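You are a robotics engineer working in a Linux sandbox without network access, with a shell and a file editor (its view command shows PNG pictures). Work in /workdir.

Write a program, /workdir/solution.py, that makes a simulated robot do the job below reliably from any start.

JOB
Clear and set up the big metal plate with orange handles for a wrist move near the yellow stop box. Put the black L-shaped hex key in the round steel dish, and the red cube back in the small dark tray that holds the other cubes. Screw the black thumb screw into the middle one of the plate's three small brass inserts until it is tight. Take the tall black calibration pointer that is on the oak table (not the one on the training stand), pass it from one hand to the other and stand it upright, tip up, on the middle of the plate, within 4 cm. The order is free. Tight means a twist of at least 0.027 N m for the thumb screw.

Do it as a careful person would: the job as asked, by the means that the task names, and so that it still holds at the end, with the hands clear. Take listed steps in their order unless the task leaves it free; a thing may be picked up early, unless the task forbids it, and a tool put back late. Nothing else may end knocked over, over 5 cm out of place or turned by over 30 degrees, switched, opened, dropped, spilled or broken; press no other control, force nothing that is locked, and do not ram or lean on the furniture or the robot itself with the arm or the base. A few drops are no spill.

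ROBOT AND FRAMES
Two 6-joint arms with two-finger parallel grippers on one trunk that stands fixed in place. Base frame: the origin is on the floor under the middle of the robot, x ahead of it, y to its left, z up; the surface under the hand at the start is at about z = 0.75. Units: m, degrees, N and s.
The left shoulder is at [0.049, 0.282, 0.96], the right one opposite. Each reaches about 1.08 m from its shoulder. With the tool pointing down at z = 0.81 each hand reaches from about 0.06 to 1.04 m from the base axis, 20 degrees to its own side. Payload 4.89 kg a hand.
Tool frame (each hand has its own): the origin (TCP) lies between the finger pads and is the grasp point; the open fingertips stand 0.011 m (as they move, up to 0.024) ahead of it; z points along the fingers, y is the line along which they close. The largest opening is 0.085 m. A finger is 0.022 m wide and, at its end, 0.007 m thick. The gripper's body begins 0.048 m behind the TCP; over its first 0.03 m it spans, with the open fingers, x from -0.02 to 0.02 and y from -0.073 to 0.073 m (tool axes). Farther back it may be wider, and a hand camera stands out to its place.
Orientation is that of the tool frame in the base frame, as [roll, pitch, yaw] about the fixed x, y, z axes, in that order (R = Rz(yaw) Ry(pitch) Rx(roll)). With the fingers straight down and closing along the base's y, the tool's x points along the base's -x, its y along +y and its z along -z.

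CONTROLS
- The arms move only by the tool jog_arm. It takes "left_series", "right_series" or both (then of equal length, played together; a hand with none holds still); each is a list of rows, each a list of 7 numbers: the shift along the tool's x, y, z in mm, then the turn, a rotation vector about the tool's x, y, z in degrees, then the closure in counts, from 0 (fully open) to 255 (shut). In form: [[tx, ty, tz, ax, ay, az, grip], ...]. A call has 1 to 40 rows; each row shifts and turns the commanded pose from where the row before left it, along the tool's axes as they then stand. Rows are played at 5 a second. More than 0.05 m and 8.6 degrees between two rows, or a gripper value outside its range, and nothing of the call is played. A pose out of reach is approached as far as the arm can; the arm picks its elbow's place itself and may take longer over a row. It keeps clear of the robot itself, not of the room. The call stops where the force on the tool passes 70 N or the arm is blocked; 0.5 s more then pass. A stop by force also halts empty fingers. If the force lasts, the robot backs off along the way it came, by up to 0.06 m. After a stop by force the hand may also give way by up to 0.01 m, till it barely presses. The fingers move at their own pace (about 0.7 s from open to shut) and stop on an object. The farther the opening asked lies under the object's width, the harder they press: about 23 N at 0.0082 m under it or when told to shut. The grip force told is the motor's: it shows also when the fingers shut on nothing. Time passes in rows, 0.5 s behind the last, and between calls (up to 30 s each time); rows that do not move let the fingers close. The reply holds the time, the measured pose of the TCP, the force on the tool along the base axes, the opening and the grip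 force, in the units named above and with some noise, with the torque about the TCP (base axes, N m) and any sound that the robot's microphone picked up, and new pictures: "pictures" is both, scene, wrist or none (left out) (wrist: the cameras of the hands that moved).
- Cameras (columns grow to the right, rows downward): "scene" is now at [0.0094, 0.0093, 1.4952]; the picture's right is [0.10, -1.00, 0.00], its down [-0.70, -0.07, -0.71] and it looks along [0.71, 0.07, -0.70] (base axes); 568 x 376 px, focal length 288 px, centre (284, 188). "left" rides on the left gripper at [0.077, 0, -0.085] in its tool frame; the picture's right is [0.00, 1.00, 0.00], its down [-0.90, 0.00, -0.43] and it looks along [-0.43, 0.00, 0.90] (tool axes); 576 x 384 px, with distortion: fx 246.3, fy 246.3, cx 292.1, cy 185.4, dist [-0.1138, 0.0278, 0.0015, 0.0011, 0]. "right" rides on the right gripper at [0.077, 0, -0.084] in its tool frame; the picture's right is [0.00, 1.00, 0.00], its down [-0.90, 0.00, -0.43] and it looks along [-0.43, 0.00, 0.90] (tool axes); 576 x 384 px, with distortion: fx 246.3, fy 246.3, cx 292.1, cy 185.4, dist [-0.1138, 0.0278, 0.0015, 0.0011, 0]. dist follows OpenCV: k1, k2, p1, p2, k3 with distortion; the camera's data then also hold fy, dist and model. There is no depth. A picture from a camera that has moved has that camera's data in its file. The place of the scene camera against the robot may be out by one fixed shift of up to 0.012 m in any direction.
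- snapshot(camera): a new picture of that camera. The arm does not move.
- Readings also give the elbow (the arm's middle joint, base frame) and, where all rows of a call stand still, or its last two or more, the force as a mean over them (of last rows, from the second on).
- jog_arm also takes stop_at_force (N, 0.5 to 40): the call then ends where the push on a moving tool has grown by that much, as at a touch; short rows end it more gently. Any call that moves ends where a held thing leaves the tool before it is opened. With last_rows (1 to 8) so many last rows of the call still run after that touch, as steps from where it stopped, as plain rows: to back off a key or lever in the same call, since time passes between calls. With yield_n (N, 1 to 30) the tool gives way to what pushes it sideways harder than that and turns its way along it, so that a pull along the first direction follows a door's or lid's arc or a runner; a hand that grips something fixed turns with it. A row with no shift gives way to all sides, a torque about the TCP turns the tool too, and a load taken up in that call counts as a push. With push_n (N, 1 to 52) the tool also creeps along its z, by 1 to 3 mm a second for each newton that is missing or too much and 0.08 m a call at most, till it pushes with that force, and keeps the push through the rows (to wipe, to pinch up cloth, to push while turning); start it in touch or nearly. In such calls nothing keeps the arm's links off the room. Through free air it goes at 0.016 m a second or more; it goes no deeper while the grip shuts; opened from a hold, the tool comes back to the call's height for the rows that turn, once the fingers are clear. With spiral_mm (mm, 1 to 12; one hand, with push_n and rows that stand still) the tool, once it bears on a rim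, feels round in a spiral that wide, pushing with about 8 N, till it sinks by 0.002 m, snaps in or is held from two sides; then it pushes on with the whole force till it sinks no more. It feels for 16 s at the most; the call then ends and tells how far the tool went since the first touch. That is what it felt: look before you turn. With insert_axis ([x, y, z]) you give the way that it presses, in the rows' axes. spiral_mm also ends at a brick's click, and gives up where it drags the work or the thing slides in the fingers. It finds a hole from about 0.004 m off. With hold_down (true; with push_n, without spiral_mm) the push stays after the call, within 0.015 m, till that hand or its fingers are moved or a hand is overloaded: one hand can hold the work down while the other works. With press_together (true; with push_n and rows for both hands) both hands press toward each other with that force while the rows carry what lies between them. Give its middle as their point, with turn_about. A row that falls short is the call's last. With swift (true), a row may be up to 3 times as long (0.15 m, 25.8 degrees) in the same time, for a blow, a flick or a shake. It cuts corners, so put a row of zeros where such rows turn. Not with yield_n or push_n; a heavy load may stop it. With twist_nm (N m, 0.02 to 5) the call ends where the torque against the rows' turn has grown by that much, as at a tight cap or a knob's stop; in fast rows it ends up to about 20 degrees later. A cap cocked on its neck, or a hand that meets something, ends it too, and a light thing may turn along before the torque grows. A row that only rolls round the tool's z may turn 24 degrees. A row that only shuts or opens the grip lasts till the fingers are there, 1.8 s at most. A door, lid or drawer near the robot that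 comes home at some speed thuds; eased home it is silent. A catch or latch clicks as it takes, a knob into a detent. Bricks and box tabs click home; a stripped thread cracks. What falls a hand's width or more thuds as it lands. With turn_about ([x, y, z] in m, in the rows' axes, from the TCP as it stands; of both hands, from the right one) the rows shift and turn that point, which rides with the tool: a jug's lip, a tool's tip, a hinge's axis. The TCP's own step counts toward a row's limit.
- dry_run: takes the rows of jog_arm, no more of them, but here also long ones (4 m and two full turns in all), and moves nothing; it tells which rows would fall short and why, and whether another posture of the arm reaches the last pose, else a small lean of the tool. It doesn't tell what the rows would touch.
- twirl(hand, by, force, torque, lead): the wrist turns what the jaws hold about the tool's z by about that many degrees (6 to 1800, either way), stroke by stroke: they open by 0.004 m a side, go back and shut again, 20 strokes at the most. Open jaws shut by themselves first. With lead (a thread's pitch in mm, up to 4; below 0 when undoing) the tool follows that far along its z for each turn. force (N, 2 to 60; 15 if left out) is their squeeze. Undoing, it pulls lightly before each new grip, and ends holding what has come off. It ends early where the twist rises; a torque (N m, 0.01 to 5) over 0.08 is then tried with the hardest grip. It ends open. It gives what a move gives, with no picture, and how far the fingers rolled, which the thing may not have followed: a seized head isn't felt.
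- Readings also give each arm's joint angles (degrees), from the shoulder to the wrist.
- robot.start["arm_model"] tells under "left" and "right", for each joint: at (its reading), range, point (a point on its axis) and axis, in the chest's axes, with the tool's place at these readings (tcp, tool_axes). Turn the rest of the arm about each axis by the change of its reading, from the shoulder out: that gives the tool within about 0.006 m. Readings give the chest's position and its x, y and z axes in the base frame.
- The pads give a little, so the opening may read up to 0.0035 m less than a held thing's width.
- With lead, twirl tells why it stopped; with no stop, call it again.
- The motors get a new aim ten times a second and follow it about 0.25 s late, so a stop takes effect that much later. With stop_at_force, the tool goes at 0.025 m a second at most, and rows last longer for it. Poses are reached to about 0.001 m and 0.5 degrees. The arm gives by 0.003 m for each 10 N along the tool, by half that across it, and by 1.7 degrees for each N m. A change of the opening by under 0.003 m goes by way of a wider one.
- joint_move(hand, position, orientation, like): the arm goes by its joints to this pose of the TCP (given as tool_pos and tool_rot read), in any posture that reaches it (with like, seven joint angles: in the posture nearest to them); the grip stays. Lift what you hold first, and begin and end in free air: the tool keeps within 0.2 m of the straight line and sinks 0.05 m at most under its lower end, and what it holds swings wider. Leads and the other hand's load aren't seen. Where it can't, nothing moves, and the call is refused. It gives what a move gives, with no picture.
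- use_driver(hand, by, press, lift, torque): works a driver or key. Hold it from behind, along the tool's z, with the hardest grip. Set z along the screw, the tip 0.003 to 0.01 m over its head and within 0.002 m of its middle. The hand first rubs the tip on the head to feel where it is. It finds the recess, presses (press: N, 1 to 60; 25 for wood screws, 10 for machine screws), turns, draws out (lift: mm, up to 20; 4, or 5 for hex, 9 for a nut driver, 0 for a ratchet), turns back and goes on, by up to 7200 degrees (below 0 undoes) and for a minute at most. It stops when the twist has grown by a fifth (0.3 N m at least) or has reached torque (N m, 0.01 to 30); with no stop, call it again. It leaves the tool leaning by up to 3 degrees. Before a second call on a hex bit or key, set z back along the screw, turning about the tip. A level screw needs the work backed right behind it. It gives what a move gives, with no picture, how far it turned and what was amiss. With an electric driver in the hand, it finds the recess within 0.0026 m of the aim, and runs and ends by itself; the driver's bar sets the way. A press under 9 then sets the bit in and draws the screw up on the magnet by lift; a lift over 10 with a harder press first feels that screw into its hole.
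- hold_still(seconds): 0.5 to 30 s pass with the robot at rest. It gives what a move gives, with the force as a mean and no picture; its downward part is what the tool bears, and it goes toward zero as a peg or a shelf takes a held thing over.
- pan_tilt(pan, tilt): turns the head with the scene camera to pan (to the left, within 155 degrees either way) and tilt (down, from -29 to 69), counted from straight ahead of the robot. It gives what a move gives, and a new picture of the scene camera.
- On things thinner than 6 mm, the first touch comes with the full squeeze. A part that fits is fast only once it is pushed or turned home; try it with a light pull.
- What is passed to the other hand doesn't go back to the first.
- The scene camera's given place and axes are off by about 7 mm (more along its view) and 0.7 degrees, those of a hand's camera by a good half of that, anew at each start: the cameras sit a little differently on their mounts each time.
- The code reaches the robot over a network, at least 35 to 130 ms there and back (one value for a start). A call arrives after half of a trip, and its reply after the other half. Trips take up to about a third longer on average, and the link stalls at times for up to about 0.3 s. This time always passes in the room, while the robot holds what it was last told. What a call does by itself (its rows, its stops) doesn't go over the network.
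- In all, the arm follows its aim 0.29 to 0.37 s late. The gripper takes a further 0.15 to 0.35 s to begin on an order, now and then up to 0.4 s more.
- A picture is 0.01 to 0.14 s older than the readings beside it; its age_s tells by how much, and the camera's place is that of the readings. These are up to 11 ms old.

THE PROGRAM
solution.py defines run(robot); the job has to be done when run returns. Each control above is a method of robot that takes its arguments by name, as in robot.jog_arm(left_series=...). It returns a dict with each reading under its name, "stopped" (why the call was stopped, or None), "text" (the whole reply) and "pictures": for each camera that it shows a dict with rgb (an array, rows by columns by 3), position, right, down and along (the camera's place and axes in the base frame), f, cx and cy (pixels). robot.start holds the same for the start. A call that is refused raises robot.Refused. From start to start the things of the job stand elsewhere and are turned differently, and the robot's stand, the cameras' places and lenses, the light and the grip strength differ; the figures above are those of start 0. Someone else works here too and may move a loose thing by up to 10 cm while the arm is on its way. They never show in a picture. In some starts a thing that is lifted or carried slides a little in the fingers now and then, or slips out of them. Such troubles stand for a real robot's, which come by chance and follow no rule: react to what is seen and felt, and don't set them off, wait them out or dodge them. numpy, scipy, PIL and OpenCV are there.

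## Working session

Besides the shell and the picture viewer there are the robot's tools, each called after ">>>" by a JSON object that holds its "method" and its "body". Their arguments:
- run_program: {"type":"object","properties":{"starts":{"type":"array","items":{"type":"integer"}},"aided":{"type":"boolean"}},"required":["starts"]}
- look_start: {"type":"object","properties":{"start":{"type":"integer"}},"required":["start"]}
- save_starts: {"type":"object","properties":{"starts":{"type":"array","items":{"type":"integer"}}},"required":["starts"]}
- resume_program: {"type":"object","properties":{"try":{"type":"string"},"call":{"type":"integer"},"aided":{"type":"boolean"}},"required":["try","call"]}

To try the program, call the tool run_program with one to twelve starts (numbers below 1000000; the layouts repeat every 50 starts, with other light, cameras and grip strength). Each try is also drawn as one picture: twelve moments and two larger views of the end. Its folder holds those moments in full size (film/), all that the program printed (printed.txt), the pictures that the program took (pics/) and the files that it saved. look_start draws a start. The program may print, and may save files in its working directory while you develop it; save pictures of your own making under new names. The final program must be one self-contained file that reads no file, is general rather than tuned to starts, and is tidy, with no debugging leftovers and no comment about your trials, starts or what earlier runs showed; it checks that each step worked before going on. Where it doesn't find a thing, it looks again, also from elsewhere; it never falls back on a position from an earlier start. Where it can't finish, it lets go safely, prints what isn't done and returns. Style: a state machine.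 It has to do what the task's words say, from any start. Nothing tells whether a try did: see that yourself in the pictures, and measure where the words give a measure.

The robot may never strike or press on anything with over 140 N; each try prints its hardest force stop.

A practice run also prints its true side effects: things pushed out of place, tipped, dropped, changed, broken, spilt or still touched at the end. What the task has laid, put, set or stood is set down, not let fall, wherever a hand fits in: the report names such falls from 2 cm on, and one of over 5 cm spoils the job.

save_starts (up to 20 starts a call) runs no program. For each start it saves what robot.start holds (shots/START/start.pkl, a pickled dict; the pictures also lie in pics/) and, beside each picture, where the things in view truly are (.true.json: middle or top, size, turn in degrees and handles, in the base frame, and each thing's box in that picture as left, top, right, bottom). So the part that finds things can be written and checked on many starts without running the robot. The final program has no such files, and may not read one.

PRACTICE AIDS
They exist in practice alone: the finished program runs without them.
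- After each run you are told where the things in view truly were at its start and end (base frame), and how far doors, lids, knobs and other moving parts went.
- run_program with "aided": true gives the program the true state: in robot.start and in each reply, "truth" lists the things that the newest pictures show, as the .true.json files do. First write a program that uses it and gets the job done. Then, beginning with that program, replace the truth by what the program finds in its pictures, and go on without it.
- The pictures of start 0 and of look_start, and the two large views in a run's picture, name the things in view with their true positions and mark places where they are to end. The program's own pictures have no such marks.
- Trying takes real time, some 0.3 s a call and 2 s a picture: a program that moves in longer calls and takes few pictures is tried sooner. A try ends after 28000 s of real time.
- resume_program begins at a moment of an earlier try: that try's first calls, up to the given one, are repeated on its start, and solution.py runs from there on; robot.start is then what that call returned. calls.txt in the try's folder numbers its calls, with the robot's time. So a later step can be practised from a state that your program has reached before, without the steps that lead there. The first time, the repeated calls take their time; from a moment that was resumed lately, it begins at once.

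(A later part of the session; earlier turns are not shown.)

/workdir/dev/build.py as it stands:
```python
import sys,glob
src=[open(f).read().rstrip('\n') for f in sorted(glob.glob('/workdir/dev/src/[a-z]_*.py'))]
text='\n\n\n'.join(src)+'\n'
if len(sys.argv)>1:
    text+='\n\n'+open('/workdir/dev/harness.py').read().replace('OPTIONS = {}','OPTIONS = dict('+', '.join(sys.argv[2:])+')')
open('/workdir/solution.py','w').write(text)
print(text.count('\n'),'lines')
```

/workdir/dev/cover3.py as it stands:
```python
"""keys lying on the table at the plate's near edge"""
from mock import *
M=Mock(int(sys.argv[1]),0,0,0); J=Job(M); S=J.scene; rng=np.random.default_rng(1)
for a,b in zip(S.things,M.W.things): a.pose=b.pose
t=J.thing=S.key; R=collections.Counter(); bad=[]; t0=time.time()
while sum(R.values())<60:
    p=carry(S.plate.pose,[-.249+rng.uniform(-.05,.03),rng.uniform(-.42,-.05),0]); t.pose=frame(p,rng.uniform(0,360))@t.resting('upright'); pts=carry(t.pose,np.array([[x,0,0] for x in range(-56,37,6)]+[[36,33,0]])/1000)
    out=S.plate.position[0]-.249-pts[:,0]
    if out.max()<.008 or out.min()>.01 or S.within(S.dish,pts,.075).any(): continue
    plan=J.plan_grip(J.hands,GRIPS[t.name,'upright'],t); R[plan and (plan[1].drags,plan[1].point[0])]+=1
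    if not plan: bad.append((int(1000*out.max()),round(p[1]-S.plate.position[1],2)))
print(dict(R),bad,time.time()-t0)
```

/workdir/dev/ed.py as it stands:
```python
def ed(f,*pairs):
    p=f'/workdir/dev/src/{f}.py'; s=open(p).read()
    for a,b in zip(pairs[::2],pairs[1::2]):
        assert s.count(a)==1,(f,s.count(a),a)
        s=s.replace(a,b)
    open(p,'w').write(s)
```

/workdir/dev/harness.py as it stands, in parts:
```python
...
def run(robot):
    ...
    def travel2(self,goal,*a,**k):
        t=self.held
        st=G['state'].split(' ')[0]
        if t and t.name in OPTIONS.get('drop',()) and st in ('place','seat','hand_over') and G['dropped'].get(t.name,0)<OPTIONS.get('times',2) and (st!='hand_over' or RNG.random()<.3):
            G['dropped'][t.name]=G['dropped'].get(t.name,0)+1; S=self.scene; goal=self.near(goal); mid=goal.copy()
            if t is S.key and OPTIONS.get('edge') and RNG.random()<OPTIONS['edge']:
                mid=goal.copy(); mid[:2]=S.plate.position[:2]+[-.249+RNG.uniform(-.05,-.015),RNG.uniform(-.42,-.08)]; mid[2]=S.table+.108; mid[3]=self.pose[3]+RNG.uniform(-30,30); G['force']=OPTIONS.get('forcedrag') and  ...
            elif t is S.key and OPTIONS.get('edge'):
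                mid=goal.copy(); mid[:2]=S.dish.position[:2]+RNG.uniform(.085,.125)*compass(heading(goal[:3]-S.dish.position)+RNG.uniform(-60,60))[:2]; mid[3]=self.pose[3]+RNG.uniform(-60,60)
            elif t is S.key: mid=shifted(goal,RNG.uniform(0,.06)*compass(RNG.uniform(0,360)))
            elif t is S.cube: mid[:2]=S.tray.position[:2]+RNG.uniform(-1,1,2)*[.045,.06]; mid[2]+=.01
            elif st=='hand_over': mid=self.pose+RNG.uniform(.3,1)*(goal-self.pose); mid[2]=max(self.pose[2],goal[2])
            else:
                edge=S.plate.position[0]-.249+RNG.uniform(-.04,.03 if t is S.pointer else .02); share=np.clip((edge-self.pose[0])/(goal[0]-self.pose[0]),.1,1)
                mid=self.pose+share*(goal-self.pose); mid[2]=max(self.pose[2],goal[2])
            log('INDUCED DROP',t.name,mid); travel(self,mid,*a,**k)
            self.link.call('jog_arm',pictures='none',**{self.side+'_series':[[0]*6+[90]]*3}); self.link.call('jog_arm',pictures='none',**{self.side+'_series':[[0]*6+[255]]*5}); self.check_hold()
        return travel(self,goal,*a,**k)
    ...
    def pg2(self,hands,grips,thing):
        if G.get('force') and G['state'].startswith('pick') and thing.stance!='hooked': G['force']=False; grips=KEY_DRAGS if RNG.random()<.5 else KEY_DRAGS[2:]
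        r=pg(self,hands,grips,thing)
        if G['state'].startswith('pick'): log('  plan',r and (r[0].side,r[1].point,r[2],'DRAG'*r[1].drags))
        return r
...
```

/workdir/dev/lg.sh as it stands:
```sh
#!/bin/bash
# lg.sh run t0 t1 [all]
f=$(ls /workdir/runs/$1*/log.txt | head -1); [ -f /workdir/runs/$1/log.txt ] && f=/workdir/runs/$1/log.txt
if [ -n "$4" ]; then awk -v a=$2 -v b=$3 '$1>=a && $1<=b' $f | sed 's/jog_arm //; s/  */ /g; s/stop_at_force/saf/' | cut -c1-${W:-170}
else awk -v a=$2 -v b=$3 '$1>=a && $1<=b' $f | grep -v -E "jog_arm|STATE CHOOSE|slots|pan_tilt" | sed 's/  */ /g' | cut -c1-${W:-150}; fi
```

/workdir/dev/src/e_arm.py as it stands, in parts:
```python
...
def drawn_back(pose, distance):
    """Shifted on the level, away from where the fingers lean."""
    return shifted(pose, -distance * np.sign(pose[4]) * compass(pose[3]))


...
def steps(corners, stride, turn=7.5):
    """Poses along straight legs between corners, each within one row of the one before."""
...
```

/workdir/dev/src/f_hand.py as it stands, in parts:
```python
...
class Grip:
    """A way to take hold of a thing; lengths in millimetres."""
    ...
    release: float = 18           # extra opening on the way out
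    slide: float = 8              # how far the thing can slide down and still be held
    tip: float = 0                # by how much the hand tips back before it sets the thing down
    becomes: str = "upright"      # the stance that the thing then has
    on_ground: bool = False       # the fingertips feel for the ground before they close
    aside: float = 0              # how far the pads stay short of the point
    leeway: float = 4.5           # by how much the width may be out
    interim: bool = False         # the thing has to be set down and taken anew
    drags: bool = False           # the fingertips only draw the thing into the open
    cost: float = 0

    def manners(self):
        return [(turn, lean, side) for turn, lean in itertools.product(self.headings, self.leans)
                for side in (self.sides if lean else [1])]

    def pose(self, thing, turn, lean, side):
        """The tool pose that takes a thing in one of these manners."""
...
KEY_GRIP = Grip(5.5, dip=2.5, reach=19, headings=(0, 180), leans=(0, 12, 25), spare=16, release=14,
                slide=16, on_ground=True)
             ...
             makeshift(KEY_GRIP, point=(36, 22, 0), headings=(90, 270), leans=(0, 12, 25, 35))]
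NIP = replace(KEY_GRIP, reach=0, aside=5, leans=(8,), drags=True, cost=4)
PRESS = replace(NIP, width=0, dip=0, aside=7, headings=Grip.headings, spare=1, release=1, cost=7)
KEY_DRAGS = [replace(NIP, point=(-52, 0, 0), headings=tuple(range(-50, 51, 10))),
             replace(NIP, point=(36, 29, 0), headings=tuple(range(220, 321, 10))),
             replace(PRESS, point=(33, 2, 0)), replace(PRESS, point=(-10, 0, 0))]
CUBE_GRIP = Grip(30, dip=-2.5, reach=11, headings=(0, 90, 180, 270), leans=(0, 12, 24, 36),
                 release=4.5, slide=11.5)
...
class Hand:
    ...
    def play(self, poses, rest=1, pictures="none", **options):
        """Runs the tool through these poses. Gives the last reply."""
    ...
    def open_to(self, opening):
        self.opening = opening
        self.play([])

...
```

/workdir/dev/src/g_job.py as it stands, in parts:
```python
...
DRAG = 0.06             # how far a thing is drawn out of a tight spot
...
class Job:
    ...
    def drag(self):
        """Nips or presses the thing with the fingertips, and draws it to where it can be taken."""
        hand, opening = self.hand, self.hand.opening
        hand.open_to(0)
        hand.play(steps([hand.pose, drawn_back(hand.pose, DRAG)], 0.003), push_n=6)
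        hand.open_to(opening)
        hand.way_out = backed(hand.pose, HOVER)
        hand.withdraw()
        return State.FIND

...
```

```bash
cd /workdir && W=190 dev/lg.sh 025_start168 678 690 all | grep -v track; echo; W=190 dev/lg.sh 025_start167 322 336 all| grep -v track;  echo; W=190 dev/lg.sh 025_start167 360 379 all| grep -v track; echo; W=190 dev/lg.sh 025_start168 578 595 all | grep -v track
```

```text
 681.7 r 1 [ 0.6774 -0.2772 0.7759 -7.2 12. ] w 0.0056 F [0.1, 0.3, 3.0] 
 683.9 r 7 {'saf': 8} [ 0.6573 -0.2761 0.777 -7.2208 12. ] w 0.0056 F [-0.5, 0.1, -0.3] 
 683.9 slide_clear -> None
 685.9 r 4 [ 0.6573 -0.2762 0.7926 -7.2208 12. ] w 0.0 F [-0.1, -0.3, -0.7] STOP stopped in row 4 (right hand): the held thing left the tool; the commanded pose is now the measured one 
 687.2 r 1 [ 0.6573 -0.2762 0.7926 -7.2208 12. ] w 0.0201 F [0.4, -0.2, -1.2] 
 689.8 hold_still r 0 {'seconds': 2} [ 0.6573 -0.2762 0.7926 -7.2208 12. ] w 0.0201 F [0.3, 0.2, 0.2] 
 689.8 SETBACK pick the hex key slipped out of the right hand
 689.8 STATE RECOVER hex key

 322.2 r 1 [ 0.321 -0.1618 0.7817 10.5797 11.7 ] w 0.0218 F [-0.3, -0.7, 0.2] pic#50 
 323.9 r 8 {'saf': 3} [ 0.3222 -0.1607 0.7757 10.5797 11.7 ] w 0.0218 F [0.2, -0.9, 1.3] STOP stopped in row 5 (right hand): the force on the tool changed by as much as was asked; the comman
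 325.0 r 2 [ 0.3218 -0.1606 0.7757 10.5794 11.9 ] w 0.0218 F [2.6, -0.1, 2.4] 
 327.4 r 1 [ 0.3212 -0.1611 0.7758 10.6204 11.8 ] w 0.0073 F [-1.0, -0.5, 7.1] 
 328.7 r 1 [ 0.3212 -0.1611 0.7758 10.6204 11.8 ] w 0.0059 F [-1.2, -0.4, 5.7] 
 329.7 r 1 [ 0.3212 -0.1611 0.7758 10.6204 11.8 ] w 0.0059 F [-1.3, -0.5, 6.4] 
 331.1 r 9 {'saf': 8} [ 0.3265 -0.1668 0.78 10.6 11.9 ] w 0.0 F [1.2, -2.2, 11.0] STOP stopped in row 4 (right hand): the force on the tool changed by as much as was asked; the commanded pos
 333.3 r 1 [ 0.3267 -0.1664 0.7806 10.6 11.9 ] w 0.0198 F [-0.1, 1.2, -0.1] 
 335.8 hold_still r 0 {'seconds': 2} [ 0.3267 -0.1664 0.7806 10.6 11.9 ] w 0.0198 F [-1.2, -0.2, 0.2] 
 335.8 SETBACK pick the hex key slipped out of the right hand
 335.8 STATE RECOVER hex key

 360.1 r 8 {'saf': 3} [ 0.3104 -0.1577 0.7743 7.199 -0.2 ] w 0.0157 F [0.5, -0.5, 1.5] STOP stopped in row 6 (right hand): the force on the tool changed by as much as was asked; the commande
 361.2 r 2 [ 0.3104 -0.1579 0.7742 7.2003 -0.2 ] w 0.0157 F [-0.8, 2.2, 4.9] 
 362.5 r 1 [ 0.3104 -0.1577 0.7742 7.2 -0.1 ] w 0.0069 F [-0.9, 0.8, 6.5] 
 364.3 r 1 [ 0.3107 -0.1583 0.7743 7.2 -0. ] w 0.0061 F [-0.6, -0.8, 4.6] 
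 365.7 r 1 [ 0.3107 -0.1582 0.7743 7.3 -0. ] w 0.0061 F [-0.4, -0.2, 7.4] 
 367.8 r 7 {'saf': 8} [ 0.321 -0.1748 0.7745 7.2009 -0.1 ] w 0.0061 F [-0.7, 0.6, -0.6] 
 367.8 slide_clear -> None
 369.3 r 4 [ 0.321 -0.1752 0.7888 7.2009 -0.1 ] w 0.0061 F [-0.4, 0.0, -1.1] 
 370.5 r 2 [ 0.3201 -0.1736 0.8199 7.2007 -0.2 ] w 0.0061 F [0.2, -0.6, -0.3] 
 370.5 STATE SET_ASIDE hex key
 374.3 r 16 [ 0.5229 -0.0542 0.815 1.4031 -0.3 ] w 0.0001 F [0.1, -0.1, -0.1] STOP stopped in row 14 (right hand): the held thing left the tool; the commanded pose is now the measured one 
 375.6 r 1 [ 0.523 -0.0561 0.8151 1.4031 -0.3 ] w 0.0201 F [-0.7, -0.6, 0.0] 
 378.2 hold_still r 0 {'seconds': 2} [ 0.5229 -0.0561 0.8151 1.4031 -0.3 ] w 0.0201 F [1.1, -0.3, -0.1] 
 378.2 SETBACK set_aside the hex key slipped out of the right hand
 378.2 STATE RECOVER hex key
 378.2 STATE FIND hex key

 578.4 r 9 {'saf': 8} [ 0.6451 -0.3857 0.7775 -15.1 11.6 ] w 0.0056 F [-0.2, -0.1, 0.8] 
 578.4 slide_clear -> None
 580.0 r 4 [ 0.6456 -0.3872 0.7924 -15.1 11.5 ] w 0.0056 F [-0.3, -0.6, -0.8] 
 581.2 r 2 [ 0.6462 -0.3872 0.8203 -15.1 11.5 ] w 0.0056 F [0.1, 0.6, -0.2] 
 581.2 STATE SET_ASIDE hex key
 586.0 r 18 [ 0.6086 -0.0968 0.8174 0.1594 11.7001] w 0.0056 F [-0.5, 0.0, -0.9] 
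 587.2 r 2 [ 0.6095 -0.095 0.8204 0.1594 11.7001] w 0.0056 F [-0.4, -0.1, 0.5] 
 588.4 r 2 [ 0.6106 -0.0951 0.8202 0.1594 11.7001] w 0.0056 F [0.4, -0.3, -0.6] 
 590.8 r 10 {'saf': 3} [ 0.6113 -0.0938 0.7985 0.1594 11.7001] w 0.0 F [-0.6, -0.4, 0.2] STOP stopped in row 10 (right hand): the held thing left the tool; the commanded pose is now the meas
 592.1 r 1 [ 0.6114 -0.0938 0.7986 0.1594 11.7001] w 0.0202 F [0.0, 0.0, 0.7] 
 594.7 hold_still r 0 {'seconds': 2} [ 0.6114 -0.0938 0.7986 0.1594 11.7001] w 0.0202 F [0.2, 0.0, 0.3] 
 594.7 SETBACK set_aside the hex key slipped out of the right hand
 594.7 STATE RECOVER hex key
```

```bash
cd /workdir/dev && python3 - <<'EOF'
from ed import ed
ed('f_hand',
'''NIP = replace(KEY_GRIP, reach=0, aside=5, leans=(8,), drags=True, cost=4)
PRESS = replace(NIP, width=0, dip=0, aside=7, headings=Grip.headings, spare=1, release=1, cost=7)
KEY_DRAGS = [replace(NIP, point=(-52, 0, 0), headings=tuple(range(-50, 51, 10))),
             replace(NIP, point=(36, 29, 0), headings=tuple(range(220, 321, 10))),
             replace(PRESS, point=(33, 2, 0)), replace(PRESS, point=(-10, 0, 0))]
''',
'''KEY_DRAGS = [Grip(0, dip=0, reach=0, point=point, leans=(8,), spare=1, on_ground=True, aside=7,
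                  drags=True, cost=6) for point in ((-50, 0, 0), (-10, 0, 0), (33, 2, 0), (36, 28, 0))]
'''.replace('''drags=True, cost=6) for point in''','''drags=True, cost=6)
             for point in'''),
"# the fingertips only draw the thing into the open","# shut fingertips press on the thing and draw it into the open")
ed('g_job',
'''        """Nips or presses the thing with the fingertips, and draws it to where it can be taken."""
        hand, opening = self.hand, self.hand.opening
        hand.open_to(0)
        hand.play(steps([hand.pose, drawn_back(hand.pose, DRAG)], 0.003), push_n=6)
        hand.open_to(opening)
''',
'''        """Draws the thing under the fingertips to where there is room to take it."""
        hand = self.hand
        hand.play(steps([hand.pose, drawn_back(hand.pose, DRAG)], 0.003), push_n=6)
''')
s=open('harness.py').read()
s=s.replace("grips=KEY_DRAGS if RNG.random()<.5 else KEY_DRAGS[2:]","grips=KEY_DRAGS[::3]").replace("OPTIONS.get('forcedrag') and RNG.random()<.5","OPTIONS.get('forcedrag')")
open('harness.py','w').write(s)
EOF
awk 'length>100' src/*.py; python3 cover3.py 9; cd ..; python3 dev/build.py dev "only=['hex key']" "drop=['hex key']" times=3 edge=0.8 forcedrag=1 seed=3
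```

```text
{(False, -35): 14, (True, 36): 6, (False, 0): 13, (False, 36): 12, (False, -51): 5, (True, -50): 1, (True, 33): 5, None: 3, (False, 16): 1} [(21, np.float64(-0.23)), (14, np.float64(-0.27)), (14, np.float64(-0.22))] 29.57013511657715
1920 lines
```

>>> {"method": "run_program", "body": {"starts": [151,152,154,156], "aided": true}}

```text
start 151: the program ran to its end; ended at 541 s after 224 calls; force stops 0; side effects: hex key was dropped, not set down; hex key was let fall 6 cm into its place; picture: runs/026_start151/film.png
truly, at the start (base frame, m): hex key middle [0.87, -0.13, 0.784], turned -90.0 degrees; parts dish top [0.463, -0.125, 0.764], turned -84.0 degrees; red practice cube middle [0.85, 0.04, 0.797], turned -90.0 degrees; cube tray top [0.562, 0.235, 0.752], turned -90.0 degrees; calibration pointer middle [0.317, -0.061, 0.818], turned -116.0 degrees; fixture plate middle [0.907, 0.04, 0.785], turned -90.0 degrees; yellow box stop release knob middle [0.735, 0.247, 0.874], turned to -0.0 degrees (shut 0.0, open 40.0); blue practice cube middle [0.543, 0.235, 0.768], turned -90.0 degrees; green practice cube middle [0.543, 0.197, 0.768], turned -88.0 degrees; black practice cube middle [0.581, 0.235, 0.768], turned -89.0 degrees; yellow practice cube middle [0.581, 0.273, 0.768], turned -91.0 degrees; cube tray middle [0.562, 0.235, 0.758], turned -90.0 degrees; yellow stop box middle [0.735, 0.254, 0.823], turned -90.0 degrees; thumb screw middle [0.45, 0.07, 0.764], turned -90.0 degrees; steel parts dish middle [0.463, -0.125, 0.771], turned -84.0 degrees
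truly, at the end (base frame, m): hex key middle [0.659, -0.205, 0.771], turned -113.0 degrees; parts dish top [0.463, -0.125, 0.764], turned -84.0 degrees; red practice cube middle [0.85, 0.04, 0.797], turned -90.0 degrees; cube tray top [0.562, 0.235, 0.752], turned -90.0 degrees; middle threaded brass insert middle [0.729, -0.023, 0.778], turned -90.0 degrees; calibration pointer middle [0.317, -0.061, 0.818], turned -116.0 degrees; fixture plate middle [0.907, 0.04, 0.785], turned -90.0 degrees; turntable power switch middle [0.352, -0.8, 0.823], turned to 0.0 degrees (shut 0.0, open 60.0); turntable mode switch middle [0.352, -0.855, 0.823], turned to 0.0 degrees (shut 0.0, open 60.0)
truly, parts that move: yellow box stop release knob turns from 0 (shut) to 40 (open) degrees: -0 at the start, -0 to -0 on the way, -0 at the end; yellow box stop button slides from 0 (shut) to 5 (open) mm: -0 at the start, -0 to -0 on the way, -0 at the end; mouse wheel turns from 0 (shut) to 360 (open) degrees: -0 at the start, -0 to -0 on the way, -0 at the end; turntable power switch turns from 0 (shut) to 60 (open) degrees: 0 at the start, 0 to 0 on the way, 0 at the end; laptop lid turns from 0 (shut) to 113 (open) degrees: 113.1 at the start, 113.1 to 113.1 on the way, 113.1 at the end; laptop space key slides from 0 (shut) to 1 (open) mm: -0 at the start, -0 to -0 on the way, -0 at the end; laptop enter key slides from 0 (shut) to 1 (open) mm: -0 at the start, -0 to -0 on the way, -0 at the end; laptop power key slides from 0 (shut) to 1 (open) mm: -0 at the start, -0 to -0 on the way, -0 at the end
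PLACE: the hex key slipped out of the right hand
FIND: the hex key is nowhere to be seen
FIND: the hex key is nowhere to be seen
FIND: the hex key is nowhere to be seen
Not done: hex key.

start 152: the program ran to its end; ended at 640 s after 263 calls; force stops 0; side effects: hex key was dropped, not set down; hex key was let fall 8 cm into its place; picture: runs/026_start152/film.png
truly, at the start (base frame, m): hex key middle [0.92, -0.08, 0.784], turned -90.0 degrees; parts dish top [0.579, -0.323, 0.764], turned 34.0 degrees; red practice cube middle [0.9, 0.09, 0.797], turned -90.0 degrees; cube tray top [0.612, 0.285, 0.752], turned -90.0 degrees; calibration pointer middle [0.476, -0.007, 0.818], turned 24.0 degrees; fixture plate middle [0.957, 0.09, 0.785], turned -90.0 degrees; steel parts dish middle [0.579, -0.323, 0.771], turned 34.0 degrees; green practice cube middle [0.593, 0.247, 0.768], turned -88.0 degrees; blue practice cube middle [0.593, 0.285, 0.768], turned -90.0 degrees; thumb screw middle [0.5, 0.12, 0.764], turned -90.0 degrees; yellow box stop release knob middle [0.785, 0.296, 0.874], turned to -0.0 degrees (shut 0.0, open 40.0); black practice cube middle [0.631, 0.285, 0.768], turned -89.0 degrees; yellow practice cube middle [0.631, 0.323, 0.768], turned -91.0 degrees; cube tray middle [0.612, 0.285, 0.758], turned -90.0 degrees; yellow stop box middle [0.785, 0.304, 0.823], turned -90.0 degrees
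truly, at the end (base frame, m): hex key middle [0.72, -0.115, 0.752], turned -82.0 degrees; parts dish top [0.579, -0.323, 0.764], turned 34.0 degrees; red practice cube middle [0.9, 0.09, 0.797], turned -90.0 degrees; cube tray top [0.612, 0.285, 0.752], turned -90.0 degrees; calibration pointer middle [0.476, -0.007, 0.818], turned 24.0 degrees; fixture plate middle [0.957, 0.09, 0.785], turned -90.0 degrees; turntable power switch middle [0.402, -0.75, 0.823], turned to 0.0 degrees (shut 0.0, open 60.0); turntable mode switch middle [0.402, -0.805, 0.823], turned to 0.0 degrees (shut 0.0, open 60.0); steel parts dish middle [0.579, -0.323, 0.771], turned 34.0 degrees; turntable speed switch middle [0.402, -0.86, 0.823], turned to 0.0 degrees (shut 0.0, open 60.0)
truly, parts that move: yellow box stop release knob turns from 0 (shut) to 40 (open) degrees: -0 at the start, -0 to -0 on the way, -0 at the end; turntable power switch turns from 0 (shut) to 60 (open) degrees: 0 at the start, 0 to 0 on the way, 0 at the end; yellow box stop button slides from 0 (shut) to 5 (open) mm: -0 at the start, -0 to -0 on the way, -0 at the end; laptop enter key slides from 0 (shut) to 1 (open) mm: -0 at the start, -0 to -0 on the way, -0 at the end; laptop lid turns from 0 (shut) to 113 (open) degrees: 113.1 at the start, 113.1 to 113.1 on the way, 113.1 at the end; laptop space key slides from 0 (shut) to 1 (open) mm: -0 at the start, -0 to -0 on the way, -0 at the end; mouse wheel turns from 0 (shut) to 360 (open) degrees: -0 at the start, -0 to -0 on the way, -0 at the end; laptop power key slides from 0 (shut) to 1 (open) mm: -0 at the start, -0 to -0 on the way, -0 at the end
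PLACE: the hex key slipped out of the right hand
FIND: the hex key is nowhere to be seen
FIND: the hex key is nowhere to be seen
FIND: the hex key is nowhere to be seen
Not done: hex key.

start 154: the program ran to its end; ended at 429 s after 211 calls; force stops 0; side effects: parts dish was pushed out of place; picture: runs/026_start154/film.png
truly, at the start (base frame, m): hex key middle [0.82, -0.18, 0.784], turned -90.0 degrees; parts dish top [0.343, -0.368, 0.764], turned -25.0 degrees; red practice cube middle [0.8, -0.01, 0.797], turned -90.0 degrees; cube tray top [0.512, 0.185, 0.752], turned -90.0 degrees; calibration pointer middle [0.454, -0.148, 0.818], turned 32.0 degrees; fixture plate middle [0.857, -0.01, 0.785], turned -90.0 degrees; yellow box stop release knob middle [0.685, 0.197, 0.874], turned to -0.0 degrees (shut 0.0, open 40.0); steel parts dish middle [0.343, -0.368, 0.771], turned -25.0 degrees; yellow stop box middle [0.685, 0.204, 0.823], turned -90.0 degrees; black practice cube middle [0.531, 0.185, 0.768], turned -89.0 degrees; blue practice cube middle [0.493, 0.185, 0.768], turned -90.0 degrees; yellow practice cube middle [0.531, 0.223, 0.768], turned -91.0 degrees; green practice cube middle [0.493, 0.147, 0.768], turned -88.0 degrees; cube tray middle [0.512, 0.185, 0.758], turned -90.0 degrees; thumb screw middle [0.4, 0.02, 0.764], turned -90.0 degrees
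truly, at the end (base frame, m): hex key middle [0.289, -0.362, 0.766], turned -119.0 degrees; parts dish top [0.289, -0.361, 0.764], turned -27.0 degrees; red practice cube middle [0.8, -0.01, 0.797], turned -90.0 degrees; cube tray top [0.512, 0.185, 0.752], turned -90.0 degrees; middle threaded brass insert middle [0.679, -0.073, 0.778], turned -90.0 degrees; calibration pointer middle [0.454, -0.148, 0.818], turned 32.0 degrees; fixture plate middle [0.857, -0.01, 0.785], turned -90.0 degrees; steel parts dish middle [0.289, -0.361, 0.771], turned -27.0 degrees; turntable power switch middle [0.302, -0.85, 0.823], turned to 0.0 degrees (shut 0.0, open 60.0)
truly, parts that move: yellow box stop release knob turns from 0 (shut) to 40 (open) degrees: -0 at the start, -0 to -0 on the way, -0 at the end; yellow box stop button slides from 0 (shut) to 5 (open) mm: -0 at the start, -0 to -0 on the way, -0 at the end; mouse wheel turns from 0 (shut) to 360 (open) degrees: -0 at the start, -0 to -0 on the way, -0 at the end; turntable power switch turns from 0 (shut) to 60 (open) degrees: 0 at the start, 0 to 0 on the way, 0 at the end
PLACE: the hex key slipped out of the right hand
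PLACE: the hex key slipped out of the right hand
PLACE: the hex key slipped out of the right hand
PLACE: the dish is no longer where it was
RECOVER: the hex key slipped out of the right hand
All done.

start 156: the program ran to its end; ended at 448 s after 201 calls; force stops 0; side effects: none; picture: runs/026_start156/film.png
truly, at the start (base frame, m): hex key middle [0.92, -0.18, 0.784], turned -90.0 degrees; parts dish top [0.403, -0.347, 0.764], turned 61.0 degrees; red practice cube middle [0.9, -0.01, 0.797], turned -90.0 degrees; cube tray top [0.612, 0.185, 0.752], turned -90.0 degrees; calibration pointer middle [0.397, 0.02, 0.818], turned -125.0 degrees; fixture plate middle [0.957, -0.01, 0.785], turned -90.0 degrees; yellow box stop release knob middle [0.785, 0.196, 0.874], turned to -0.0 degrees (shut 0.0, open 40.0); yellow practice cube middle [0.631, 0.223, 0.768], turned -91.0 degrees; blue practice cube middle [0.593, 0.185, 0.768], turned -90.0 degrees; black practice cube middle [0.631, 0.185, 0.768], turned -89.0 degrees; green practice cube middle [0.593, 0.147, 0.768], turned -88.0 degrees; yellow stop box middle [0.785, 0.204, 0.823], turned -90.0 degrees; cube tray middle [0.612, 0.185, 0.758], turned -90.0 degrees; steel parts dish middle [0.403, -0.347, 0.771], turned 61.0 degrees; thumb screw middle [0.5, 0.02, 0.764], turned -90.0 degrees
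truly, at the end (base frame, m): hex key middle [0.401, -0.349, 0.766], turned -61.0 degrees; parts dish top [0.403, -0.347, 0.764], turned 61.0 degrees; red practice cube middle [0.9, -0.01, 0.797], turned -90.0 degrees; cube tray top [0.612, 0.185, 0.752], turned -90.0 degrees; middle threaded brass insert middle [0.779, -0.073, 0.778], turned -90.0 degrees; calibration pointer middle [0.397, 0.02, 0.818], turned -125.0 degrees; fixture plate middle [0.957, -0.01, 0.785], turned -90.0 degrees; steel parts dish middle [0.403, -0.347, 0.771], turned 61.0 degrees; turntable power switch middle [0.402, -0.85, 0.823], turned to 0.0 degrees (shut 0.0, open 60.0)
truly, parts that move: yellow box stop release knob turns from 0 (shut) to 40 (open) degrees: -0 at the start, -0 to -0 on the way, -0 at the end; yellow box stop button slides from 0 (shut) to 5 (open) mm: -0 at the start, -0 to -0 on the way, -0 at the end; mouse wheel turns from 0 (shut) to 360 (open) degrees: -0 at the start, -0 to -0 on the way, -0 at the end; turntable power switch turns from 0 (shut) to 60 (open) degrees: 0 at the start, 0 to 0 on the way, 0 at the end
PICK: the hex key is no longer where it was
PLACE: the hex key slipped out of the right hand
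PLACE: the hex key slipped out of the right hand
PLACE: the hex key slipped out of the right hand
All done.
```

```bash
cd /workdir && grep -l ERROR runs/026*/log.txt; for r in 151 152 154 156; do grep -E "plan |spot.? hex key OK" runs/026_start$r/log.txt | sed 's/  */ /g; s/hex key //; s/ err.*//' | grep -B1 -A1 -E "DRAG" | cut -c1-130 | grep -v '^--' ; done
```

```text
 229.5 spot OK 0.96 at [ 0.5664 -0.1985 0.7523] yaw -98 flipped
 229.5 plan ('right', (36, 28, 0), (120, 8, 1), 'DRAG')
 257.1 spot OK 0.98 at [ 0.512 -0.2221 0.7523] yaw -98 flipped
 202.1 spot OK 0.95 at [ 0.8235 -0.2031 0.7841] yaw -76 upright
 202.1 plan ('right', (-50, 0, 0), (280, 8, -1), 'DRAG')
 231.8 spot OK 0.85 at [ 0.8772 -0.1795 0.7841] yaw -76 upright
 285.9 spot OK 0.91 at [ 0.7033 -0.0926 0.7521] yaw -73 upright
 285.9 plan ('right', (-50, 0, 0), (80, 8, 1), 'DRAG')
 317.2 spot OK 0.77 at [ 0.6951 -0.1049 0.7521] yaw -79 upright
```

```bash
cd /workdir && grep -E "INDUCED|SETBACK|plan |STATE DRAG|spot.? hex key|dish (OK|NO)|lower|run_in|slide_clear" runs/026_start154/log.txt | sed 's/  */ /g; s/ cpu.*//' | cut -c1-125 | tail -42
```

```text
 177.3 SETBACK place the hex key slipped out of the right hand
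 180.7 spot dish OK 0.99 at [ 0.3431 -0.3681 0.7498] yaw -0 upright err [ 0.1 -0.1 -21.2] pic#28
 183.7 spot hex key OK 0.96 at [ 0.5273 -0.3417 0.7523] yaw -89 upright err [0.3 0.3 0.3] pic#29
 186.7 spot hex key OK 0.98 at [ 0.527 -0.3419 0.7523] yaw -89 upright err [-0. 0.1 0.3] pic#30
 186.7 plan ('right', (0, 0, 0), (180, 0, 1), '')
 208.5 slide_clear -> None
 211.3 INDUCED DROP hex key [ 0.57 -0.2029 0.8578 67.8164 0.1 ]
 222.2 SETBACK place the hex key slipped out of the right hand
 225.8 spot dish OK 0.99 at [ 0.3429 -0.3679 0.7498] yaw 2 upright err [ -0.1 0.1 -21.2] pic#34
 229.5 spot hex key OK 0.96 at [ 0.5664 -0.1985 0.7523] yaw -98 flipped err [ 0.4 -0.5 0.3] pic#35
 229.5 plan ('right', (36, 28, 0), (120, 8, 1), 'DRAG')
 243.5 STATE DRAG hex key
 253.4 spot dish OK 0.99 at [ 0.3431 -0.3681 0.7498] yaw -1 upright err [ 0.1 -0.1 -21.2] pic#36
 257.1 spot hex key OK 0.98 at [ 0.512 -0.2221 0.7523] yaw -98 flipped err [ 0. -0.1 0.3] pic#37
 260.2 spot hex key OK 0.98 at [ 0.5119 -0.2222 0.7523] yaw -98 flipped err [-0.1 -0.2 0.3] pic#38
 260.2 plan ('right', (0, 0, 0), (180, 12, 1), '')
 279.5 slide_clear -> None
 282.1 INDUCED DROP hex key [ 0.4306 -0.3587 0.8336 85.3938 11.8 ]
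 295.4 SETBACK place the hex key slipped out of the right hand
 298.8 spot dish OK 0.98 at [ 0.3428 -0.3682 0.7498] yaw 1 upright err [ -0.2 -0.2 -21.2] pic#42
 301.8 spot hex key OK 0.98 at [ 0.4267 -0.3584 0.7523] yaw -101 flipped err [ 0.7 -0.4 0.3] pic#43
 301.8 plan ('right', (-35, 0, 0), (0, 25, -1), '')
 323.1 slide_clear -> None
 330.0 run_in -> True
 330.9 track dish NO 0.04 at [ 0.3428 -0.3682 0.7498] yaw 1 upright err [ 55.8 -2.2 -23.2] pic#47
 330.9 SETBACK place the dish is no longer where it was
 337.2 SETBACK recover the hex key slipped out of the right hand
 341.2 spot dish OK 0.84 at [ 0.2892 -0.3609 0.7498] yaw 3 upright err [ 0.2 0.1 -21.2] pic#48
 344.5 spot dish OK 0.98 at [ 0.2895 -0.3609 0.7498] yaw 2 upright err [ 0.5 0.1 -21.2] pic#49
 347.6 spot hex key OK 0.79 at [ 0.3662 -0.3235 0.7523] yaw -103 flipped err [ 0.2 -0.5 0.3] pic#50
 350.6 spot hex key OK 0.77 at [ 0.3665 -0.3235 0.7523] yaw -103 flipped err [ 0.5 -0.5 0.3] pic#51
 357.2 spot3 hex key OK 0.73 at [ 0.3663 -0.3235 0.7523] yaw -103 flipped err [ 0.3 -0.5 0.3] pic#51
 357.2 plan ('right', (-35, 0, 0), (0, 25, -1), '')
 384.7 slide_clear -> None
 396.4 run_in -> True
 397.2 track dish OK 0.78 at [ 0.2892 -0.3604 0.7498] yaw 0 upright err [ 0.2 0.6 -21.2] pic#57
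 404.1 track dish OK 0.75 at [ 0.289 -0.3602 0.7498] yaw 3 upright err [ 0. 0.8 -21.2] pic#58
 409.1 lower -> -5.306357159440278e-05
 416.4 spot dish OK 0.99 at [ 0.2894 -0.3607 0.7498] yaw 2 upright err [ 0.4 0.3 -21.2] pic#59
 419.0 spot hex key OK 0.96 at [ 0.2891 -0.362 0.7663] yaw -119 flipped err [0.1 0. 0.3] pic#60
 422.5 spot dish OK 0.98 at [ 0.2896 -0.3609 0.7498] yaw 2 upright err [ 0.6 0.1 -21.2] pic#61
 425.0 spot hex key OK 0.95 at [ 0.2892 -0.362 0.7663] yaw -119 flipped err [ 0.2 -0. 0.3] pic#62
```

```bash
cd /workdir && for r in 151 152; do grep -E "INDUCED|spot.? hex key" runs/026_start$r/log.txt | sed 's/  */ /g; s/hex key //; s/ cpu.*//' | cut -c1-118 | grep -A7 INDUCED; done
```

```text
 157.3 INDUCED DROP [ 0.6219 -0.2081 0.8579 80.0679 -0.1 ]
 179.1 spot NO 0.35 at [ 0.6137 -0.192 0.7524] yaw 0 upright err [-52.3 16. -17.6] pic#29
 182.9 spot OK 0.47 at [ 0.6725 -0.2743 0.7524] yaw 94 flipped err [ 9.5 -67.3 -17.6] pic#30
 186.8 spot OK 0.52 at [ 0.6718 -0.3026 0.7524] yaw -90 upright err [ 7.8 -94.6 -17.6] pic#31
 190.3 spot NO 0.34 at [ 0.6718 -0.3026 0.7524] yaw -90 upright err [ 10.8 -96.6 -17.6] pic#32
 195.1 spot OK 0.50 at [ 0.274 -0.4492 0.7524] yaw -51 flipped err [-387. -243.2 -17.6] pic#33
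 201.7 spot OK 0.47 at [ 0.2323 -0.3656 0.7524] yaw 90 upright err [-433.7 -157.6 -17.6] pic#34
 205.4 spot NO 0.41 at [ 0.2323 -0.3656 0.7524] yaw 90 upright err [-430.7 -158.6 -17.6] pic#35
 163.2 INDUCED DROP [ 0.6861 -0.1141 0.8578 115.4584 12.1 ]
 205.5 spot NO 0.22 at [ 0.6763 -0.0969 0.7523] yaw 0 upright err [-43.7 18.1 0.3] pic#29
 208.9 spot NO 0.40 true [ 0.72 -0.115 0.752] pic#30
 215.2 spot OK 0.53 at [0.2739 0.4388 0.7523] yaw 51 upright err [-446.1 553.8 0.3] pic#31
 220.7 spot NO 0.37 at [0.2739 0.4388 0.7523] yaw 51 upright err [-446.1 553.8 0.3] pic#32
 227.9 spot NO 0.00 true None pic#33
 232.3 spot NO 0.36 true None pic#34
 236.6 spot NO 0.18 true None pic#35
```

```bash
cd /workdir && ls && ls dev dev/src && wc -l dev/src/* && W=200 dev/lg.sh 026_start154 295 345 all
```

```text
dev
pics
runs
shots
solution.py
start0
dev:
base.py
build.py
cover.py
cover2.py
cover3.py
cover4.py
crop.py
dbg.py
e1.py
e10.py
e2.py
e3.py
e4.py
e5.py
e6.py
e7.py
e8.py
e8b.py
e9.py
e9b.py
e9c.py
e9d.py
ed.py
geo.py
harness.py
hv.py
kin.py
lg.sh
logview.py
lv.py
m.png
m1.png
m2.png
mock.py
mosaic.py
o1.txt
o2.txt
sp.py
src
src_013
src_016
src_019
src_022
sv.py
t1.py
t2.py
t3.py
t_head.py
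t_ik.py
t_wrist.py
tab.py
top.py
vt.py
zoom.py

dev/src:
a_geometry.py
b_shapes.py
c_vision.py
d_scene.py
e_arm.py
f_hand.py
g_job.py
  123 dev/src/a_geometry.py
  134 dev/src/b_shapes.py
  238 dev/src/c_vision.py
  141 dev/src/d_scene.py
  128 dev/src/e_arm.py
  375 dev/src/f_hand.py
  653 dev/src/g_job.py
 1792 total
 295.4 hold_still r 0 {'seconds': 2} [ 0.4303 -0.3579 0.8332 85.3376 12.0002] w 0.0204 F [-0.1, -0.4, -0.3] 
 295.4 SETBACK place the hex key slipped out of the right hand
 295.4 STATE RECOVER hex key
 295.4 STATE FIND hex key
 297.9 r 9 [ 0.335 -0.3232 0.9603 -259.9016 0.3 ] w 0.0853 F [0.4, -0.6, -0.1] 
 298.8 r 1 [ 0.3351 -0.3232 0.9602 -259.901 0.3 ] w 0.0853 F [0.4, 0.2, 1.3] pic#42 
 298.8 spot dish OK 0.98 at [ 0.3428 -0.3682 0.7498] yaw 1 upright err [ -0.2 -0.2 -21.2] pic#42 cpu 0.0
 300.9 r 6 [ 0.445 -0.316 0.9421 -261.501 0.2 ] w 0.0853 F [-0.9, -0.3, 0.3] 
 301.8 r 1 [ 0.445 -0.3161 0.9422 -261.501 0.2 ] w 0.0853 F [-0.3, -0.1, -0.1] pic#43 
 301.8 spot hex key OK 0.98 at [ 0.4267 -0.3584 0.7523] yaw -101 flipped err [ 0.7 -0.4 0.3] pic#43 cpu 0.6
 301.8 STATE PICK hex key
 301.8 plan ('right', (-35, 0, 0), (0, 25, -1), '')
 305.3 r 10 [ 0.4548 -0.2867 0.8761 79.1839 -24.8001] w 0.0211 F [-1.0, -0.2, -0.2] 
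 306.2 r 1 [ 0.4548 -0.2867 0.8762 79.1839 -24.8001] w 0.0211 F [-0.3, 0.0, -0.8] pic#44 
 306.2 track hex key OK 0.95 at [ 0.4262 -0.3582 0.7523] yaw -101 flipped err [ 0.2 -0.2 0.3] pic#44 cpu 0.0
 307.8 r 4 [ 0.4493 -0.3134 0.8174 79.1839 -24.8001] w 0.0211 F [0.4, 0.2, 0.4] 
 308.8 r 2 [ 0.4493 -0.3133 0.8163 79.1839 -24.8001] w 0.0211 F [-0.2, -0.6, 0.1] 
 309.9 r 2 [ 0.4503 -0.3145 0.8165 79.1839 -24.8001] w 0.0211 F [0.8, -0.1, 0.2] 
 310.8 r 1 [ 0.4503 -0.3145 0.8165 79.1839 -24.8001] w 0.0211 F [0.1, -0.3, -0.6] pic#45 
 310.8 track hex key OK 0.97 at [ 0.4262 -0.3584 0.7523] yaw -101 flipped err [ 0.2 -0.4 0.3] pic#45 cpu 0.0
 314.0 r 12 {'saf': 3} [ 0.4469 -0.3305 0.781 79.1839 -24.8001] w 0.0211 F [-0.4, 0.2, -0.1] 
 314.8 r 1 [ 0.447 -0.3305 0.7811 79.1839 -24.8001] w 0.0211 F [0.5, -0.2, 0.0] pic#46 
 314.8 track hex key OK 0.96 at [ 0.4262 -0.3582 0.7523] yaw -101 flipped err [ 0.2 -0.2 0.3] pic#46 cpu 0.0
 316.6 r 8 {'saf': 3} [ 0.4473 -0.3312 0.7765 79.1839 -24.8001] w 0.0211 F [-0.6, 0.1, -0.1] STOP stopped in row 5 (right hand): the force on the tool changed by as much as was asked; the commanded po
 317.6 r 2 [ 0.4473 -0.3312 0.7764 79.1839 -24.8001] w 0.0211 F [-1.3, -1.5, 1.6] 
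 319.0 r 1 [ 0.4469 -0.3307 0.7766 79.2419 -24.8 ] w 0.0085 F [-1.3, 0.8, 3.9] 
 320.7 r 1 [ 0.4468 -0.3306 0.7763 79.2 -24.8 ] w 0.006 F [-0.2, 0.0, 1.6] 
 322.0 r 1 [ 0.4469 -0.3306 0.7763 79.2 -24.8 ] w 0.006 F [-0.6, -0.7, 2.5] 
 323.1 r 7 {'saf': 8} [ 0.4484 -0.331 0.7765 79.2419 -24.8 ] w 0.006 F [0.7, 0.3, 1.9] STOP stopped in row 3 (right hand): the force on the tool changed by as much as was asked; the commanded pose now
 323.1 slide_clear -> None
 324.6 r 4 [ 0.4481 -0.332 0.7899 79.2 -24.8 ] w 0.006 F [0.9, 0.5, -0.3] 
 325.7 r 2 [ 0.448 -0.3319 0.8187 79.2 -24.8 ] w 0.006 F [-0.6, -0.3, -0.7] 
 325.7 STATE PLACE hex key
 330.0 r 18 {'saf': 4} [ 0.372 -0.3527 0.8343 60.2158 -24.9001] w 0.0052 F [0.3, -0.3, -1.3] 
 330.0 run_in -> True
 330.9 r 1 [ 0.372 -0.3527 0.8343 60.2158 -24.9001] w 0.0052 F [1.6, -0.2, -0.9] pic#47 
 330.9 track dish NO 0.04 at [ 0.3428 -0.3682 0.7498] yaw 1 upright err [ 55.8 -2.2 -23.2] pic#47 cpu 0.0
 330.9 SETBACK place the dish is no longer where it was
 330.9 STATE RECOVER hex key
 332.1 r 2 [ 0.372 -0.3527 0.8343 60.2158 -24.9001] w 0.0052 F [1.5, -0.4, -1.3] 
 333.3 r 11 [ 0.3712 -0.3476 0.8691 60.1732 -25.0003] w 0.0002 F [0.9, -0.2, -0.8] STOP stopped in row 4 (right hand): the held thing left the tool; the commanded pose is now the measured one 
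 334.6 r 1 [ 0.3706 -0.347 0.8703 60.2579 -24.9 ] w 0.02 F [0.8, -0.5, 0.2] 
 337.2 hold_still r 0 {'seconds': 2} [ 0.3706 -0.347 0.8702 60.2579 -24.9 ] w 0.02 F [-0.8, -0.4, -0.6] 
 337.2 SETBACK recover the hex key slipped out of the right hand
 337.2 STATE RECOVER hex key
 337.2 STATE FIND hex key
 340.3 r 12 [ 0.3332 -0.3237 0.9608 -259.4986 -0.2 ] w 0.0851 F [0.2, 0.2, -0.3] 
 341.2 r 1 [ 0.3332 -0.3237 0.9608 -259.5986 -0.2 ] w 0.0851 F [-0.4, -0.4, -0.6] pic#48 
 341.2 spot dish OK 0.84 at [ 0.2892 -0.3609 0.7498] yaw 3 upright err [ 0.2 0.1 -21.2] pic#48 cpu 0.0
 343.6 r 8 [ 0.3114 -0.3219 0.9609 59.7983 0.2 ] w 0.0851 F [-0.1, -0.1, 0.0] 
 344.5 r 1 [ 0.3114 -0.3219 0.9609 59.7983 0.2 ] w 0.0851 F [-0.1, 0.9, -0.7] pic#49 
 344.5 spot dish OK 0.98 at [ 0.2895 -0.3609 0.7498] yaw 2 upright err [ 0.5 0.1 -21.2] pic#49 cpu 0.0
```

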